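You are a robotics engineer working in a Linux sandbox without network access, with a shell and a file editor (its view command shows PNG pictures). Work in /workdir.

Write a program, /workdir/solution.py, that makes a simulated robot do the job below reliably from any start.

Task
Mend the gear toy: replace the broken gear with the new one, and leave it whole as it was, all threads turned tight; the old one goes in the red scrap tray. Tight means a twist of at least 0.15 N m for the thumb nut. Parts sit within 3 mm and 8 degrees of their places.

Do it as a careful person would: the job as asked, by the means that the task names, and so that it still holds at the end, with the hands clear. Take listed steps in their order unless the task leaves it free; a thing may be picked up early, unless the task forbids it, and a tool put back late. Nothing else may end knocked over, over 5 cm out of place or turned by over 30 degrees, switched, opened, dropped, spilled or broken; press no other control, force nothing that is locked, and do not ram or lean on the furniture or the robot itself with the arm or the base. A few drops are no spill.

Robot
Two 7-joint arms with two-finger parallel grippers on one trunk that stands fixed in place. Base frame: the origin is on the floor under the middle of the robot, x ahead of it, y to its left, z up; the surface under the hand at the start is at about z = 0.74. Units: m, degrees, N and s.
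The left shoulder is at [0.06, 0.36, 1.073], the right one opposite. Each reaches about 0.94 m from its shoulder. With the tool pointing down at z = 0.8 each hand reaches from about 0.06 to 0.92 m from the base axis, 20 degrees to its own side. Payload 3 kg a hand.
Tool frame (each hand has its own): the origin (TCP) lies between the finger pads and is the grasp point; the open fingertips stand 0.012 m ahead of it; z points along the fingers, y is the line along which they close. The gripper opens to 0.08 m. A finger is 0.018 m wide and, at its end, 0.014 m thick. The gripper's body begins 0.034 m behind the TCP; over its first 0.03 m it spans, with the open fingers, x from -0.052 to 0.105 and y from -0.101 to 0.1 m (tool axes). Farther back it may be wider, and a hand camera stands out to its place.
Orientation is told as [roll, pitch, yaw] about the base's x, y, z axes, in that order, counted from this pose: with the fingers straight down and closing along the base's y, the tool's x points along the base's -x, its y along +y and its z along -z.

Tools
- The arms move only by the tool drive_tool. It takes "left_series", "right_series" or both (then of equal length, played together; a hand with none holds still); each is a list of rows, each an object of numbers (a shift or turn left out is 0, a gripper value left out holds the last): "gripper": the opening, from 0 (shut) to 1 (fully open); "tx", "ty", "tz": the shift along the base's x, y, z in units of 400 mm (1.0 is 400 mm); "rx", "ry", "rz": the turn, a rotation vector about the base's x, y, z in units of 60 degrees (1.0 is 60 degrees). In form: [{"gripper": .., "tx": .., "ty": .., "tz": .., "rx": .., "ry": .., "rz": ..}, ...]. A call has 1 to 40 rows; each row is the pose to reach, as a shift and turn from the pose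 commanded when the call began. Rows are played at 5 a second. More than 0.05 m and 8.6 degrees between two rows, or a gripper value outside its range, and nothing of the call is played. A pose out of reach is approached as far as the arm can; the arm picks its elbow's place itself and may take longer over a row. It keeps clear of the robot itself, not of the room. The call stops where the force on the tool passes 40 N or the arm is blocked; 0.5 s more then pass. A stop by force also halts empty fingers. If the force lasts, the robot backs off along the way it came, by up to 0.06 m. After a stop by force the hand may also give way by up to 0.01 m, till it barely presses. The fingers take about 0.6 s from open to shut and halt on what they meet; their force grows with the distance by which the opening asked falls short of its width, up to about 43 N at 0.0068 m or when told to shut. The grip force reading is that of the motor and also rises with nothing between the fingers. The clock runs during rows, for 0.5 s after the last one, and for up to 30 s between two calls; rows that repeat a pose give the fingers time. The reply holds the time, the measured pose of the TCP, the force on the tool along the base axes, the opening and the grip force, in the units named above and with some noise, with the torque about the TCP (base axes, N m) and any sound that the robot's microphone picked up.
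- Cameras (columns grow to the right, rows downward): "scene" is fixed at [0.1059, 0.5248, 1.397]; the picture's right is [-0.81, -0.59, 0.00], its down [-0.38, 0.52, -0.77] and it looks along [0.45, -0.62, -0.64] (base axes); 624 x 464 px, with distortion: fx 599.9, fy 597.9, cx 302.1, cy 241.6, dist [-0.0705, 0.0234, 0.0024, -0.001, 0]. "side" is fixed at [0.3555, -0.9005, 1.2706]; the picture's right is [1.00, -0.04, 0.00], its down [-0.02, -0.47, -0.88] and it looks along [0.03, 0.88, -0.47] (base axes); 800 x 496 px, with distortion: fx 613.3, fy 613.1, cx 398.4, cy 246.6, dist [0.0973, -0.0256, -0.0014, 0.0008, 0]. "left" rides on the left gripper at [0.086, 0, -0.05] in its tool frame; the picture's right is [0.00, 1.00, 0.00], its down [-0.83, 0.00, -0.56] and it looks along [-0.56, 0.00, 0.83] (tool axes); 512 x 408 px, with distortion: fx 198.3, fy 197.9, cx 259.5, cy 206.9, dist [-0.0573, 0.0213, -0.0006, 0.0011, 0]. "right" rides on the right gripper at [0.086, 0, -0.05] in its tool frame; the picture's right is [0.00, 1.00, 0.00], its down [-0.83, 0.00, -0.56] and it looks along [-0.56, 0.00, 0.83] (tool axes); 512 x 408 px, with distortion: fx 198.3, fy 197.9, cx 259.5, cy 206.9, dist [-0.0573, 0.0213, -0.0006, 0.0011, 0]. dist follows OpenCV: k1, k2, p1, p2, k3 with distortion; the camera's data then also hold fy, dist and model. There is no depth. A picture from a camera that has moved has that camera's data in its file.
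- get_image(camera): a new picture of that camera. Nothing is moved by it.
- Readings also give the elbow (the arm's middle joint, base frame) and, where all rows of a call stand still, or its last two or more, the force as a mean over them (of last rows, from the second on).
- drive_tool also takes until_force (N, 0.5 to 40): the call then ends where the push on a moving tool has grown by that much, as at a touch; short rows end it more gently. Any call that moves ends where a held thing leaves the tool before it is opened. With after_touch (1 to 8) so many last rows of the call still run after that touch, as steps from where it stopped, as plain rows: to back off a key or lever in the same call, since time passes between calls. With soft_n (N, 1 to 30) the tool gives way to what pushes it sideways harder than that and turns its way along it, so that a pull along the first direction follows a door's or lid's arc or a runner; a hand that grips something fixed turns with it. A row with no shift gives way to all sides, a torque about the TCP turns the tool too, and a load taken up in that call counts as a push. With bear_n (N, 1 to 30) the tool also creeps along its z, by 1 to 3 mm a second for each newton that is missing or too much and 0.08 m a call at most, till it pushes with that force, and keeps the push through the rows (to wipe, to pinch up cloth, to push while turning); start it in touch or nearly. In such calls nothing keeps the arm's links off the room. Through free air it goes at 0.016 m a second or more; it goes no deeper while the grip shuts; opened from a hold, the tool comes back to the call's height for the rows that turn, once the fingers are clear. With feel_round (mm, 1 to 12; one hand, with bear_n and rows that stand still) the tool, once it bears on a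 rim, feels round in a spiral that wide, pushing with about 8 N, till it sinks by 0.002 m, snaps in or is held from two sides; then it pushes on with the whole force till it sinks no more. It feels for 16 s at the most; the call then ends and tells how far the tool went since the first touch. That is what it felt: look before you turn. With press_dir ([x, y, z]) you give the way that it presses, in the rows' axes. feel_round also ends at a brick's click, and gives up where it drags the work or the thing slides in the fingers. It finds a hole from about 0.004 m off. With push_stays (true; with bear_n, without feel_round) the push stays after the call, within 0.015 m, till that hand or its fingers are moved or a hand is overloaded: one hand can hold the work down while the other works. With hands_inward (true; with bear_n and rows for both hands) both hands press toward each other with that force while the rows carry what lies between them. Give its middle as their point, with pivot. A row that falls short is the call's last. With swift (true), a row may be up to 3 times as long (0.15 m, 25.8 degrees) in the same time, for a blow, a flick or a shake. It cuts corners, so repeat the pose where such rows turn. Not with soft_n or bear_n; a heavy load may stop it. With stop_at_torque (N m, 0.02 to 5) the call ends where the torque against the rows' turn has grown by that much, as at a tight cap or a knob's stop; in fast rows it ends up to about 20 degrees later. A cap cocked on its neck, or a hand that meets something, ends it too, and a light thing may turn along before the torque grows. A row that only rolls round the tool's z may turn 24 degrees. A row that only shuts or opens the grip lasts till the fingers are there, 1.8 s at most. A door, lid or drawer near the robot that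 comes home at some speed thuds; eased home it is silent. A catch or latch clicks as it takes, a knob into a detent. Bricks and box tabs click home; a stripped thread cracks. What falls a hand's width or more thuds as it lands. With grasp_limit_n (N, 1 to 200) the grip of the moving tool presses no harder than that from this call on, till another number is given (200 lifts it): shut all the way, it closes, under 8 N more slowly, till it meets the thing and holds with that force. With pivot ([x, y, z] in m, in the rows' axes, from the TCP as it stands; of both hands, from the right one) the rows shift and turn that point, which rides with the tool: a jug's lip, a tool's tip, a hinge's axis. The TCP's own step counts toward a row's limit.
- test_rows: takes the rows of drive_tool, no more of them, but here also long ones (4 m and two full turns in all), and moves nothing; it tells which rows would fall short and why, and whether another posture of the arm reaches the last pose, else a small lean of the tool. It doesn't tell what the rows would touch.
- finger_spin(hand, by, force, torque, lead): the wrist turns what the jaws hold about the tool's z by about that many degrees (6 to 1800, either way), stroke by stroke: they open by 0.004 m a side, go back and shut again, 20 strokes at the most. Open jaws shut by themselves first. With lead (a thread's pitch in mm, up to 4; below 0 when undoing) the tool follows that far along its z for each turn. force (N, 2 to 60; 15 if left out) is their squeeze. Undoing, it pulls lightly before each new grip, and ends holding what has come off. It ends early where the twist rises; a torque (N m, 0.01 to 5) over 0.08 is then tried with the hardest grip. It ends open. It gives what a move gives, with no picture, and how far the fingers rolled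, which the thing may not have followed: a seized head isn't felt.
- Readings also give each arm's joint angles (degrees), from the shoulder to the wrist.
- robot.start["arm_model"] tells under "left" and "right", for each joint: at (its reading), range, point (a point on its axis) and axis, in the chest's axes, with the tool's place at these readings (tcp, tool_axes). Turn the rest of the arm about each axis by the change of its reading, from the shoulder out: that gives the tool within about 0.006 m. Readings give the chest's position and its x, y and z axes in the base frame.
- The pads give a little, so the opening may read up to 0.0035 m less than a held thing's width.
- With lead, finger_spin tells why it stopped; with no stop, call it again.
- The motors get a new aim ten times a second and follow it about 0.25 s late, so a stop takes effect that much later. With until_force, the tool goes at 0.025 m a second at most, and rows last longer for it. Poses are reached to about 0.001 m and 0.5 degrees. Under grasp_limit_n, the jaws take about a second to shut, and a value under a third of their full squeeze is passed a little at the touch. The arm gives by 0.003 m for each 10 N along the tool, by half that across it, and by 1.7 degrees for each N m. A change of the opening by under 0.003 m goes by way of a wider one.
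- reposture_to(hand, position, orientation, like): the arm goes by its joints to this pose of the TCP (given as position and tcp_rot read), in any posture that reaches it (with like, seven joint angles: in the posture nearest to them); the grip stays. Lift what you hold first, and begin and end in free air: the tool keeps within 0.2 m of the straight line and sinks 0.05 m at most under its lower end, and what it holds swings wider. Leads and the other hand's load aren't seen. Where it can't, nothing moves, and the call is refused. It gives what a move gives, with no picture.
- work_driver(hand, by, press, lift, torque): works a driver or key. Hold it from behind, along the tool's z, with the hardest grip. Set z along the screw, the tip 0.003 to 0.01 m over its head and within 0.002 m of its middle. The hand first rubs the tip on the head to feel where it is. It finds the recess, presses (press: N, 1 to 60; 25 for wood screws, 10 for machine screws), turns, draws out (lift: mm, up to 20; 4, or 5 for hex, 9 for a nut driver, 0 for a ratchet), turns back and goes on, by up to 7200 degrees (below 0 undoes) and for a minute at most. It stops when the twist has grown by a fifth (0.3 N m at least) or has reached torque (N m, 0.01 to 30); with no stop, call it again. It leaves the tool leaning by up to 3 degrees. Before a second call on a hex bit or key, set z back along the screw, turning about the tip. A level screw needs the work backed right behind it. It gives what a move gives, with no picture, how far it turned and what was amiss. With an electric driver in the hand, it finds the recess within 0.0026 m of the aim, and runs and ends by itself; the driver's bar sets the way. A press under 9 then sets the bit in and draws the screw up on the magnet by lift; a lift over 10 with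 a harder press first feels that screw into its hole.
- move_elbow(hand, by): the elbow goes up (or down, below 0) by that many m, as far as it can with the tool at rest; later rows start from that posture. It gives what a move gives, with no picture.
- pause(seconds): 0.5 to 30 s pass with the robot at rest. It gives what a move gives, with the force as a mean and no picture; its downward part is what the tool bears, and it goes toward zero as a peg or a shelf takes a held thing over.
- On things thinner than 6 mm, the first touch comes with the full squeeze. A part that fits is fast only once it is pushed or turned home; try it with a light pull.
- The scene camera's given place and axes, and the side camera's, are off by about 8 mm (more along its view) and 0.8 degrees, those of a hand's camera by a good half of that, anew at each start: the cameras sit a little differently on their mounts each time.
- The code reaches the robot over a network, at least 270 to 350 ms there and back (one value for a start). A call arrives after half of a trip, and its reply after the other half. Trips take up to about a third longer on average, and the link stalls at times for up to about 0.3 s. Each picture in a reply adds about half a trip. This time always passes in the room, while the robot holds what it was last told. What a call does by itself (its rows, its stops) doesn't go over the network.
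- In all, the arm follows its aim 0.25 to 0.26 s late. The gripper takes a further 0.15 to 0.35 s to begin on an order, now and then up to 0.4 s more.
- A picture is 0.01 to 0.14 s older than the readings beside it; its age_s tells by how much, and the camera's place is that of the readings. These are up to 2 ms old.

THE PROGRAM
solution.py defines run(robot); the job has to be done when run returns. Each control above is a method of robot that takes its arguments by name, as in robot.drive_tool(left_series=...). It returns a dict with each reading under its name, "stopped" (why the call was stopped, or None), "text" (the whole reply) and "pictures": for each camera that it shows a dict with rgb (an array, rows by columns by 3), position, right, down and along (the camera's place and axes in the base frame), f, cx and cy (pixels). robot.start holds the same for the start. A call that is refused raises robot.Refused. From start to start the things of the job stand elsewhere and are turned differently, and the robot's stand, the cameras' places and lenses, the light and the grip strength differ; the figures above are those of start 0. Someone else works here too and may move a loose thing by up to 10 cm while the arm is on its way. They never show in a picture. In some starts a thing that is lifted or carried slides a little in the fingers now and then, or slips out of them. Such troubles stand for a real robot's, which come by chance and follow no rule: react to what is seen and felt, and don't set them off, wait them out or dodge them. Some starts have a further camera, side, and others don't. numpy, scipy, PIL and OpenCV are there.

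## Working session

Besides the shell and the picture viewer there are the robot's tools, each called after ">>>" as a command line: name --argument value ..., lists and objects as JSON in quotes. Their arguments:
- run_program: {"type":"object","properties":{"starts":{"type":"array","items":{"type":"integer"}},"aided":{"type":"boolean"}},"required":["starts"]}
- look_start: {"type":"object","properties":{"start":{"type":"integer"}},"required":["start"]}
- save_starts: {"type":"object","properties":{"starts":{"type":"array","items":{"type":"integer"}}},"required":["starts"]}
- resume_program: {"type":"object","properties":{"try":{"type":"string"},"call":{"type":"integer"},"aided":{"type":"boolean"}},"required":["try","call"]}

Start 0 reads:
clock: 0.0
left_position: [0.6229, 0.1203, 1.0494]
left_tcp_rot: [0.0, 0.0, 0.0]
left_force: [0.1, 0.5, 0.3]
left_ft_torque: [-0.02, -0.01, -0.01]
left_grip_width: 0.0799
left_grip_force: 0.0
left_joint angles: [18.9, 12.0, 4.5, 106.1, -1.1, 61.8, 23.8]
left_elbow: [0.197, 0.3046, 1.3697]
right_position: [0.5611, -0.3665, 1.0992]
right_tcp_rot: [0.0, 0.0, 0.1]
right_force: [0.0, 0.0, 0.3]
right_ft_torque: [-0.01, 0.0, 0.01]
right_grip_width: 0.0797
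right_grip_force: 0.0
right_joint angles: [-0.5, -9.1, -0.3, 124.8, -0.1, 64.3, -0.8]
right_elbow: [0.0895, -0.3604, 1.4007]
chest position: [0.0, -0.0, 1.0731]
chest axes: [[1.0, 0.0004, 0.0], [-0.0004, 1.0, 0.0], [0.0, 0.0, 1.0]]
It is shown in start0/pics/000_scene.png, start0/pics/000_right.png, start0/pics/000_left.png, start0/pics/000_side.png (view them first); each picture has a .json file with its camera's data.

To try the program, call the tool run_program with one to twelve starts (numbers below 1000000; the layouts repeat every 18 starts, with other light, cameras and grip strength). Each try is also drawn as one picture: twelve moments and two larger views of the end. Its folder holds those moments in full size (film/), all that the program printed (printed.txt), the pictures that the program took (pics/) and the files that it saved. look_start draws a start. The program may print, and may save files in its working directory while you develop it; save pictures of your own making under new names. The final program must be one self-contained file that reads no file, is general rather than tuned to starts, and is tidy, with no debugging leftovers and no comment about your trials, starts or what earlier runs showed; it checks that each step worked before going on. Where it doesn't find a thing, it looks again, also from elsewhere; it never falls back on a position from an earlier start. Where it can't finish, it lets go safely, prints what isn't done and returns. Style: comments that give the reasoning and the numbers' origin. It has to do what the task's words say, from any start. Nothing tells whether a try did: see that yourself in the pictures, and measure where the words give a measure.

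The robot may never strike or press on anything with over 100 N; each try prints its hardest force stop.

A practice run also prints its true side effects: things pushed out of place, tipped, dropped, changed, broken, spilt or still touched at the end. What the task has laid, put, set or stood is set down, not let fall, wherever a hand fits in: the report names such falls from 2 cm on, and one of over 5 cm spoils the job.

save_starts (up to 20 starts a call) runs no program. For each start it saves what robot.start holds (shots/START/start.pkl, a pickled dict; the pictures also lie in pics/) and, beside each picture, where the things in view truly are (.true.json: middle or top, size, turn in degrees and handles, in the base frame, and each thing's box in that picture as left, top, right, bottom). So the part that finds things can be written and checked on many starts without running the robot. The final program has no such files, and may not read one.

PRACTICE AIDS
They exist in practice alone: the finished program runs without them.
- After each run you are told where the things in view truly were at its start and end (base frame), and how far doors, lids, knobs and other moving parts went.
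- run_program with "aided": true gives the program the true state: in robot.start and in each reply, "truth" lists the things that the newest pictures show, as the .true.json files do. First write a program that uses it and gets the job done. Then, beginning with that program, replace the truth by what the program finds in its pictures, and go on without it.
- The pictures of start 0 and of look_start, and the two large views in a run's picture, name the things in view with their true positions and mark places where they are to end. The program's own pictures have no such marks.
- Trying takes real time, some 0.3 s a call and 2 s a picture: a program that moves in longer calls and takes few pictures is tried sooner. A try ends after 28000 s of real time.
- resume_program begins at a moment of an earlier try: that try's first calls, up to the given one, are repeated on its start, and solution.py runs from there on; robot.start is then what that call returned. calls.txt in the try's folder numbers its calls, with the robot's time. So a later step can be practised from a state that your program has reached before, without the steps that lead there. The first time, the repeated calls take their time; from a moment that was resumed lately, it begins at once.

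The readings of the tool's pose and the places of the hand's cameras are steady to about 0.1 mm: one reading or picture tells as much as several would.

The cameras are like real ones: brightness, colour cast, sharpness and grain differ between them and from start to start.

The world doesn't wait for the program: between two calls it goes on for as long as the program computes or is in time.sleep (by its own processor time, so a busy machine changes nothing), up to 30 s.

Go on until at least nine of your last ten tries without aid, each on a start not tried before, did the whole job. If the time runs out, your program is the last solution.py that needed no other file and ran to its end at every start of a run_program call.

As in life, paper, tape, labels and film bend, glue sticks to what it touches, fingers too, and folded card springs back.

```bash
cd /workdir; ls -laR . | head -50; cat start0/pics/*.json
```

```text
.:
total 16
drwxr-xr-x  4 agent agent 4096 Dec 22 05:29 .
drwxr-xr-x 22 root  root  4096 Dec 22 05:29 ..
drwxr-xr-x  2 agent agent 4096 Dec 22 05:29 pics
drwxr-xr-x  3 agent agent 4096 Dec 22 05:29 start0

./pics:
total 8
drwxr-xr-x 2 agent agent 4096 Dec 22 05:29 .
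drwxr-xr-x 4 agent agent 4096 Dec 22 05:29 ..

./start0:
total 12
drwxr-xr-x 3 agent agent 4096 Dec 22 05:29 .
drwxr-xr-x 4 agent agent 4096 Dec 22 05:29 ..
drwxr-xr-x 2 agent agent 4096 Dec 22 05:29 pics

./start0/pics:
total 1436
drwxr-xr-x 2 agent agent   4096 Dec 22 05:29 .
drwxr-xr-x 3 agent agent   4096 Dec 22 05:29 ..
-rw-r--r-- 1 agent agent    272 Jan  1  1970 000_left.json
-rw-r--r-- 1 agent agent 274230 Jan  1  1970 000_left.png
-rw-r--r-- 1 agent agent    275 Jan  1  1970 000_right.json
-rw-r--r-- 1 agent agent 264840 Jan  1  1970 000_right.png
-rw-r--r-- 1 agent agent    274 Jan  1  1970 000_scene.json
-rw-r--r-- 1 agent agent 409087 Jan  1  1970 000_scene.png
-rw-r--r-- 1 agent agent    274 Jan  1  1970 000_side.json
-rw-r--r-- 1 agent agent 494553 Jan  1  1970 000_side.png
{"position": [0.5374, 0.1198, 1.1], "right": [0.0001, 1.0, -0.0011], "down": [0.8266, 0.0006, 0.5628], "along": [0.5628, -0.0009, -0.8266], "f": 198.3, "cx": 259.5, "cy": 206.9, "fy": 197.9, "dist": [-0.0573, 0.0213, -0.0006, 0.0011, 0], "model": "radial", "age_s": 0.031}{"position": [0.4744, -0.3657, 1.1491], "right": [0.0002, 1.0, -0.001], "down": [0.8268, 0.0004, 0.5627], "along": [0.5627, -0.0009, -0.8268], "f": 198.3, "cx": 259.5, "cy": 206.9, "fy": 197.9, "dist": [-0.0573, 0.0213, -0.0006, 0.0011, 0], "model": "radial", "age_s": 0.031}{"position": [0.1059, 0.5248, 1.397], "right": [-0.81, -0.5864, 0.0], "down": [-0.3754, 0.5185, -0.7683], "along": [0.4505, -0.6223, -0.6401], "f": 599.9, "cx": 302.1, "cy": 241.6, "fy": 597.9, "dist": [-0.0705, 0.0234, 0.0024, -0.001, 0], "model": "radial", "age_s": 0.064}{"position": [0.3555, -0.9005, 1.2706], "right": [0.9993, -0.038, 0.0], "down": [-0.0181, -0.4746, -0.88], "along": [0.0335, 0.8794, -0.475], "f": 613.3, "cx": 398.4, "cy": 246.6, "fy":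 613.1, "dist": [0.0973, -0.0256, -0.0014, 0.0008, 0], "model": "radial", "age_s": 0.082}
```

View /workdir/start0/pics/000_scene.png

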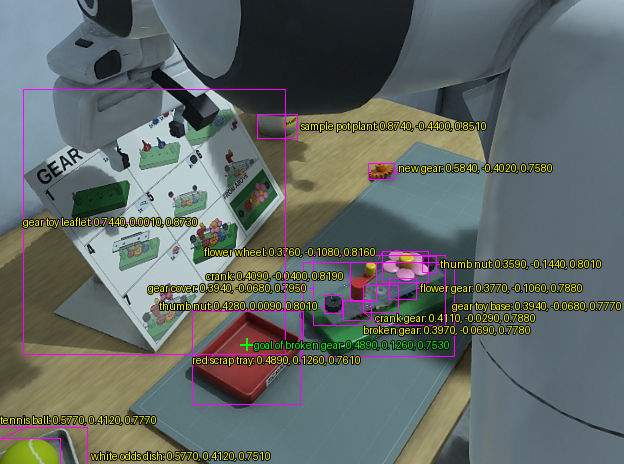

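View /workdir/start0/pics/000_right.png

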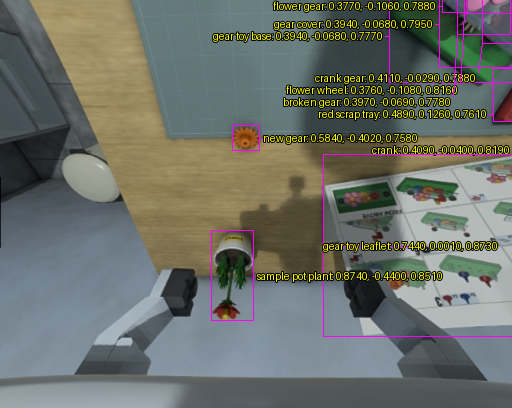

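View /workdir/start0/pics/000_left.png

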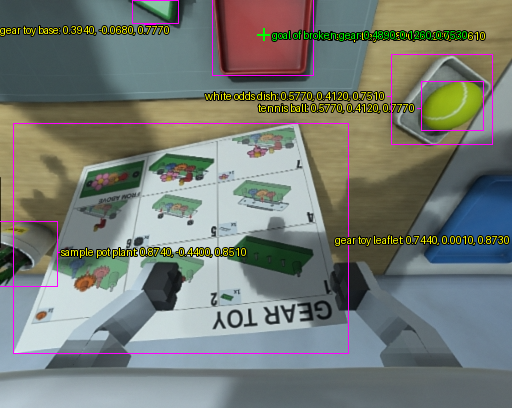

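View /workdir/start0/pics/000_side.png

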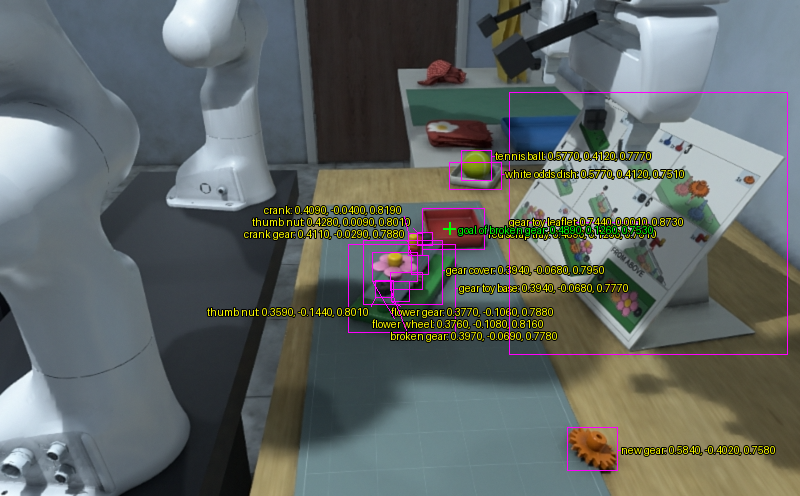

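>>> save_starts --starts '[0,1,2,3,4,5,6,7,8,9,10,11,12,13,14,15,16,17]'

```text
shots/0: start.pkl, pics/000_scene.true.json, pics/000_right.true.json, pics/000_left.true.json, pics/000_side.true.json
shots/1: start.pkl, pics/000_scene.true.json, pics/000_right.true.json, pics/000_left.true.json, pics/000_side.true.json
shots/2: start.pkl, pics/000_scene.true.json, pics/000_right.true.json, pics/000_left.true.json, pics/000_side.true.json
shots/3: start.pkl, pics/000_scene.true.json, pics/000_right.true.json, pics/000_left.true.json, pics/000_side.true.json
shots/4: start.pkl, pics/000_scene.true.json, pics/000_right.true.json, pics/000_left.true.json, pics/000_side.true.json
shots/5: start.pkl, pics/000_scene.true.json, pics/000_right.true.json, pics/000_left.true.json, pics/000_side.true.json
shots/6: start.pkl, pics/000_scene.true.json, pics/000_right.true.json, pics/000_left.true.json, pics/000_side.true.json
shots/7: start.pkl, pics/000_scene.true.json, pics/000_right.true.json, pics/000_left.true.json, pics/000_side.true.json
shots/8: start.pkl, pics/000_scene.true.json, pics/000_right.true.json, pics/000_left.true.json, pics/000_side.true.json
shots/9: start.pkl, pics/000_scene.true.json, pics/000_right.true.json, pics/000_left.true.json, pics/000_side.true.json
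shots/10: start.pkl, pics/000_scene.true.json, pics/000_right.true.json, pics/000_left.true.json, pics/000_side.true.json
shots/11: start.pkl, pics/000_scene.true.json, pics/000_right.true.json, pics/000_left.true.json, pics/000_side.true.json
shots/12: start.pkl, pics/000_scene.true.json, pics/000_right.true.json, pics/000_left.true.json, pics/000_side.true.json
shots/13: start.pkl, pics/000_scene.true.json, pics/000_right.true.json, pics/000_left.true.json, pics/000_side.true.json
shots/14: start.pkl, pics/000_scene.true.json, pics/000_right.true.json, pics/000_left.true.json, pics/000_side.true.json
shots/15: start.pkl, pics/000_scene.true.json, pics/000_right.true.json, pics/000_left.true.json, pics/000_side.true.json
shots/16: start.pkl, pics/000_scene.true.json, pics/000_right.true.json, pics/000_left.true.json, pics/000_side.true.json
shots/17: start.pkl, pics/000_scene.true.json, pics/000_right.true.json, pics/000_left.true.json, pics/000_side.true.json
```

```bash
cd /workdir; nproc; free -g; python3 -c "import cv2, scipy, numpy; print(cv2.__version__, scipy.__version__, numpy.__version__)"; python3 --version; pip list 2>/dev/null
```

```text
2
               total        used        free      shared  buff/cache   available
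Mem:               3           0           3           0           0           3
Swap:              0           0           0
4.12.0 1.16.1 2.3.5
Python 3.13.15
```

```bash
cd /workdir; ls shots/0 shots/0/pics; cat shots/0/pics/000_scene.true.json; echo; python3 -c "
import pickle
s=pickle.load(open('shots/0/start.pkl','rb'))
for k,v in s.items():
    if k=='pictures':
        for c,p in v.items(): print(c,{a:(b if a!='rgb' else b.shape) for a,b in p.items()})
    else: print(k,':',v)
"
```

```text
shots/0:
pics
start.pkl

shots/0/pics:
000_left.json
000_left.png
000_left.true.json
000_right.json
000_right.png
000_right.true.json
000_scene.json
000_scene.png
000_scene.true.json
000_side.json
000_side.png
000_side.true.json
{"time_s": 0.0, "things": [{"name": "gear toy base", "centre": [0.394, -0.068, 0.777], "size": [0.21, 0.1, 0.056], "yaw": -114.0, "tilt": 0, "foot_top_z": [0.749, 0.805], "box": [303, 262, 454, 356]}, {"name": "crank gear", "centre": [0.411, -0.029, 0.788], "size": [0.041, 0.041, 0.04], "yaw": -99.0, "tilt": 0, "foot_top_z": [0.768, 0.808], "box": [343, 300, 371, 320]}, {"name": "flower gear", "centre": [0.377, -0.106, 0.788], "size": [0.041, 0.041, 0.04], "yaw": -99.0, "tilt": 0, "foot_top_z": [0.768, 0.808], "box": [389, 278, 416, 299]}, {"name": "new gear", "centre": [0.584, -0.402, 0.758], "size": [0.053, 0.053, 0.02], "yaw": -8.0, "tilt": 20, "foot_top_z": [0.739, 0.778], "box": [368, 163, 394, 179]}, {"name": "gear cover", "centre": [0.394, -0.068, 0.795], "size": [0.2, 0.054, 0.011], "yaw": -114.0, "tilt": 0, "foot_top_z": [0.79, 0.801], "box": [313, 255, 445, 325]}, {"name": "thumb nut", "centre": [0.428, 0.009, 0.801], "size": [0.026, 0.026, 0.014], "yaw": -114.0, "tilt": 0, "foot_top_z": [0.794, 0.808], "box": [324, 295, 342, 313]}, {"name":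 "thumb nut", "centre": [0.359, -0.144, 0.801], "size": [0.026, 0.026, 0.014], "yaw": -114.0, "tilt": 0, "foot_top_z": [0.794, 0.808], "box": [422, 256, 436, 272]}, {"name": "crank", "centre": [0.409, -0.04, 0.819], "size": [0.044, 0.022, 0.044], "yaw": -99.0, "tilt": 0, "foot_top_z": [0.797, 0.841], "box": [350, 262, 376, 301]}, {"name": "flower wheel", "centre": [0.376, -0.108, 0.816], "size": [0.065, 0.067, 0.038], "yaw": -99.0, "tilt": 0, "foot_top_z": [0.797, 0.835], "box": [382, 251, 428, 282]}, {"name": "broken gear", "centre": [0.397, -0.069, 0.778], "size": [0.053, 0.047, 0.02], "yaw": -114.0, "tilt": 0, "foot_top_z": [0.768, 0.788], "box": [363, 285, 398, 312]}, {"name": "scrap", "top": [0.489, 0.126, 0.753], "size": [0.114, 0.094], "yaw": -89.0}, {"name": "gear toy leaflet", "centre": [0.744, 0.001, 0.873], "size": [0.42, 0.193, 0.265], "yaw": -79.0, "tilt": 0, "foot_top_z": [0.74, 1.005], "box": [23, 89, 285, 354]}, {"name": "red scrap tray", "centre": [0.489, 0.126, 0.761], "size": [0.12, 0.1, 0.024], "yaw": -89.0, "tilt": 0, "foot_top_z": [0.749, 0.773], "box": [192, 311, 300, 404]}, {"name": "tennis ball", "centre": [0.577, 0.412, 0.777], "size": [0.066, 0.066, 0.066], "yaw": 65.0, "tilt": 0, "foot_top_z": [0.744, 0.81], "box": [-3, 438, 60, 488]}, {"name": "white odds dish", "centre": [0.577, 0.412, 0.751], "size": [0.1, 0.1, 0.022], "yaw": -114.0, "tilt": 0, "foot_top_z": [0.74, 0.762], "box": [-17, 427, 87, 488]}, {"name": "sample pot plant", "centre": [0.874, -0.44, 0.851], "size": [0.101, 0.101, 0.221], "yaw": -90.0, "tilt": 0, "foot_top_z": [0.74, 0.961], "box": [257, 114, 297, 138]}]}
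stopped : None
text : clock: 0.0
left_position: [0.6229, 0.1203, 1.0494]
left_tcp_rot: [0.0, 0.0, 0.0]
left_force: [0.1, 0.5, 0.3]
left_ft_torque: [-0.02, -0.01, -0.01]
left_grip_width: 0.0799
left_grip_force: 0.0
left_joint angles: [18.9, 12.0, 4.5, 106.1, -1.1, 61.8, 23.8]
left_elbow: [0.197, 0.3046, 1.3697]
right_position: [0.5611, -0.3665, 1.0992]
right_tcp_rot: [0.0, 0.0, 0.1]
right_force: [0.0, 0.0, 0.3]
right_ft_torque: [-0.01, 0.0, 0.01]
right_grip_width: 0.0797
right_grip_force: 0.0
right_joint angles: [-0.5, -9.1, -0.3, 124.8, -0.1, 64.3, -0.8]
right_elbow: [0.0895, -0.3604, 1.4007]
chest position: [0.0, -0.0, 1.0731]
chest axes: [[1.0, 0.0004, 0.0], [-0.0004, 1.0, 0.0], [0.0, 0.0, 1.0]]
clock : 0.0
left_position : [0.6229, 0.1203, 1.0494]
left_tcp_rot : [0.0, 0.0, 0.0]
left_force : [0.1, 0.5, 0.3]
left_ft_torque : [-0.02, -0.01, -0.01]
left_grip_width : 0.0799
left_grip_force : 0.0
left_joint angles : [18.9, 12.0, 4.5, 106.1, -1.1, 61.8, 23.8]
left_elbow : [0.197, 0.3046, 1.3697]
right_position : [0.5611, -0.3665, 1.0992]
right_tcp_rot : [0.0, 0.0, 0.1]
right_force : [0.0, 0.0, 0.3]
right_ft_torque : [-0.01, 0.0, 0.01]
right_grip_width : 0.0797
right_grip_force : 0.0
right_joint angles : [-0.5, -9.1, -0.3, 124.8, -0.1, 64.3, -0.8]
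right_elbow : [0.0895, -0.3604, 1.4007]
chest position : [0.0, -0.0, 1.0731]
chest axes : [[1.0, 0.0004, 0.0], [-0.0004, 1.0, 0.0], [0.0, 0.0, 1.0]]
scene {'position': array([0.1059, 0.5248, 1.397 ]), 'right': array([-0.81  , -0.5864,  0.    ]), 'down': array([-0.3754,  0.5185, -0.7683]), 'along': array([ 0.4505, -0.6223, -0.6401]), 'f': 599.9, 'cx': 302.1, 'cy': 241.6, 'fy': 597.9, 'dist': array([-0.0705,  0.0234,  0.0024, -0.001 ,  0.    ]), 'model': 'radial', 'age_s': 0.064, 'rgb': (464, 624, 3)}
right {'position': array([ 0.4744, -0.3657,  1.1491]), 'right': array([ 2.e-04,  1.e+00, -1.e-03]), 'down': array([8.268e-01, 4.000e-04, 5.627e-01]), 'along': array([ 0.5627, -0.0009, -0.8268]), 'f': 198.3, 'cx': 259.5, 'cy': 206.9, 'fy': 197.9, 'dist': array([-0.0573,  0.0213, -0.0006,  0.0011,  0.    ]), 'model': 'radial', 'age_s': 0.031, 'rgb': (408, 512, 3)}
left {'position': array([0.5374, 0.1198, 1.1   ]), 'right': array([ 1.0e-04,  1.0e+00, -1.1e-03]), 'down': array([8.266e-01, 6.000e-04, 5.628e-01]), 'along': array([ 0.5628, -0.0009, -0.8266]), 'f': 198.3, 'cx': 259.5, 'cy': 206.9, 'fy': 197.9, 'dist': array([-0.0573,  0.0213, -0.0006,  0.0011,  0.    ]), 'model': 'radial', 'age_s': 0.031, 'rgb': (408, 512, 3)}
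side {'position': array([ 0.3555, -0.9005,  1.2706]), 'right': array([ 0.9993, -0.038 ,  0.    ]), 'down': array([-0.0181, -0.4746, -0.88  ]), 'along': array([ 0.0335,  0.8794, -0.475 ]), 'f': 613.3, 'cx': 398.4, 'cy': 246.6, 'fy': 613.1, 'dist': array([ 0.0973, -0.0256, -0.0014,  0.0008,  0.    ]), 'model': 'radial', 'age_s': 0.082, 'rgb': (496, 800, 3)}
arm_model : {'left': {'at': [18.86, 12.04, 4.55, 106.15, -1.08, 61.85, 23.84], 'range': [[-164.0, 164.0], [-99.0, 99.0], [-164.0, 164.0], [6.0, 174.0], [-164.0, 164.0], [-33.0, 179.0], [-209.0, 119.0]], 'point': [[0.06, 0.36, 0.0], [0.06, 0.36, 0.0], [0.1224, 0.3387, 0.3091], [0.1964, 0.3065, 0.2919], [0.5424, 0.1555, 0.1835], [0.5424, 0.1555, 0.1835], [0.6229, 0.12, 0.0765]], 'axis': [[0.0, 0.0, -1.0], [0.3232, 0.9463, 0.0], [-0.1974, 0.0674, -0.978], [0.3956, 0.9183, -0.0165], [-0.8067, 0.356, 0.4717], [0.4038, 0.9149, 0.0], [-0.0001, 0.0, 1.0]], 'slides': [False, False, False, False, False, False, False], 'tcp': [0.6229, 0.12, -0.0235], 'tool_axes': [[-1.0, -0.0004, -0.0001], [-0.0004, 1.0, 0.0], [0.0001, 0.0, -1.0]]}, 'right': {'at': [-0.46, -9.14, -0.29, 124.81, -0.05, 64.33, -0.76], 'range': [[-164.0, 164.0], [-99.0, 99.0], [-164.0, 164.0], [6.0, 174.0], [-164.0, 164.0], [-33.0, 179.0], [-209.0, 119.0]], 'point': [[0.06, -0.36, 0.0], [0.06, -0.36, 0.0], [0.0098, -0.3596, 0.312], [0.0912, -0.3607, 0.3251], [0.473, -0.3656, 0.2331], [0.473, -0.3656, 0.2331], [0.561, -0.3668, 0.1261]], 'axis': [[0.0, 0.0, 1.0], [0.0081, 1.0, 0.0], [-0.1589, 0.0013, 0.9873], [0.0132, 0.9999, 0.0008], [0.9012, -0.0115, -0.4332], [0.0128, 0.9999, 0.0], [0.0, 0.0, -1.0]], 'slides': [False, False, False, False, False, False, False], 'tcp': [0.561, -0.3668, 0.0261], 'tool_axes': [[-1.0, -0.0005, 0.0001], [-0.0005, 1.0, 0.0], [0.0, 0.0, -1.0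]]}}
```

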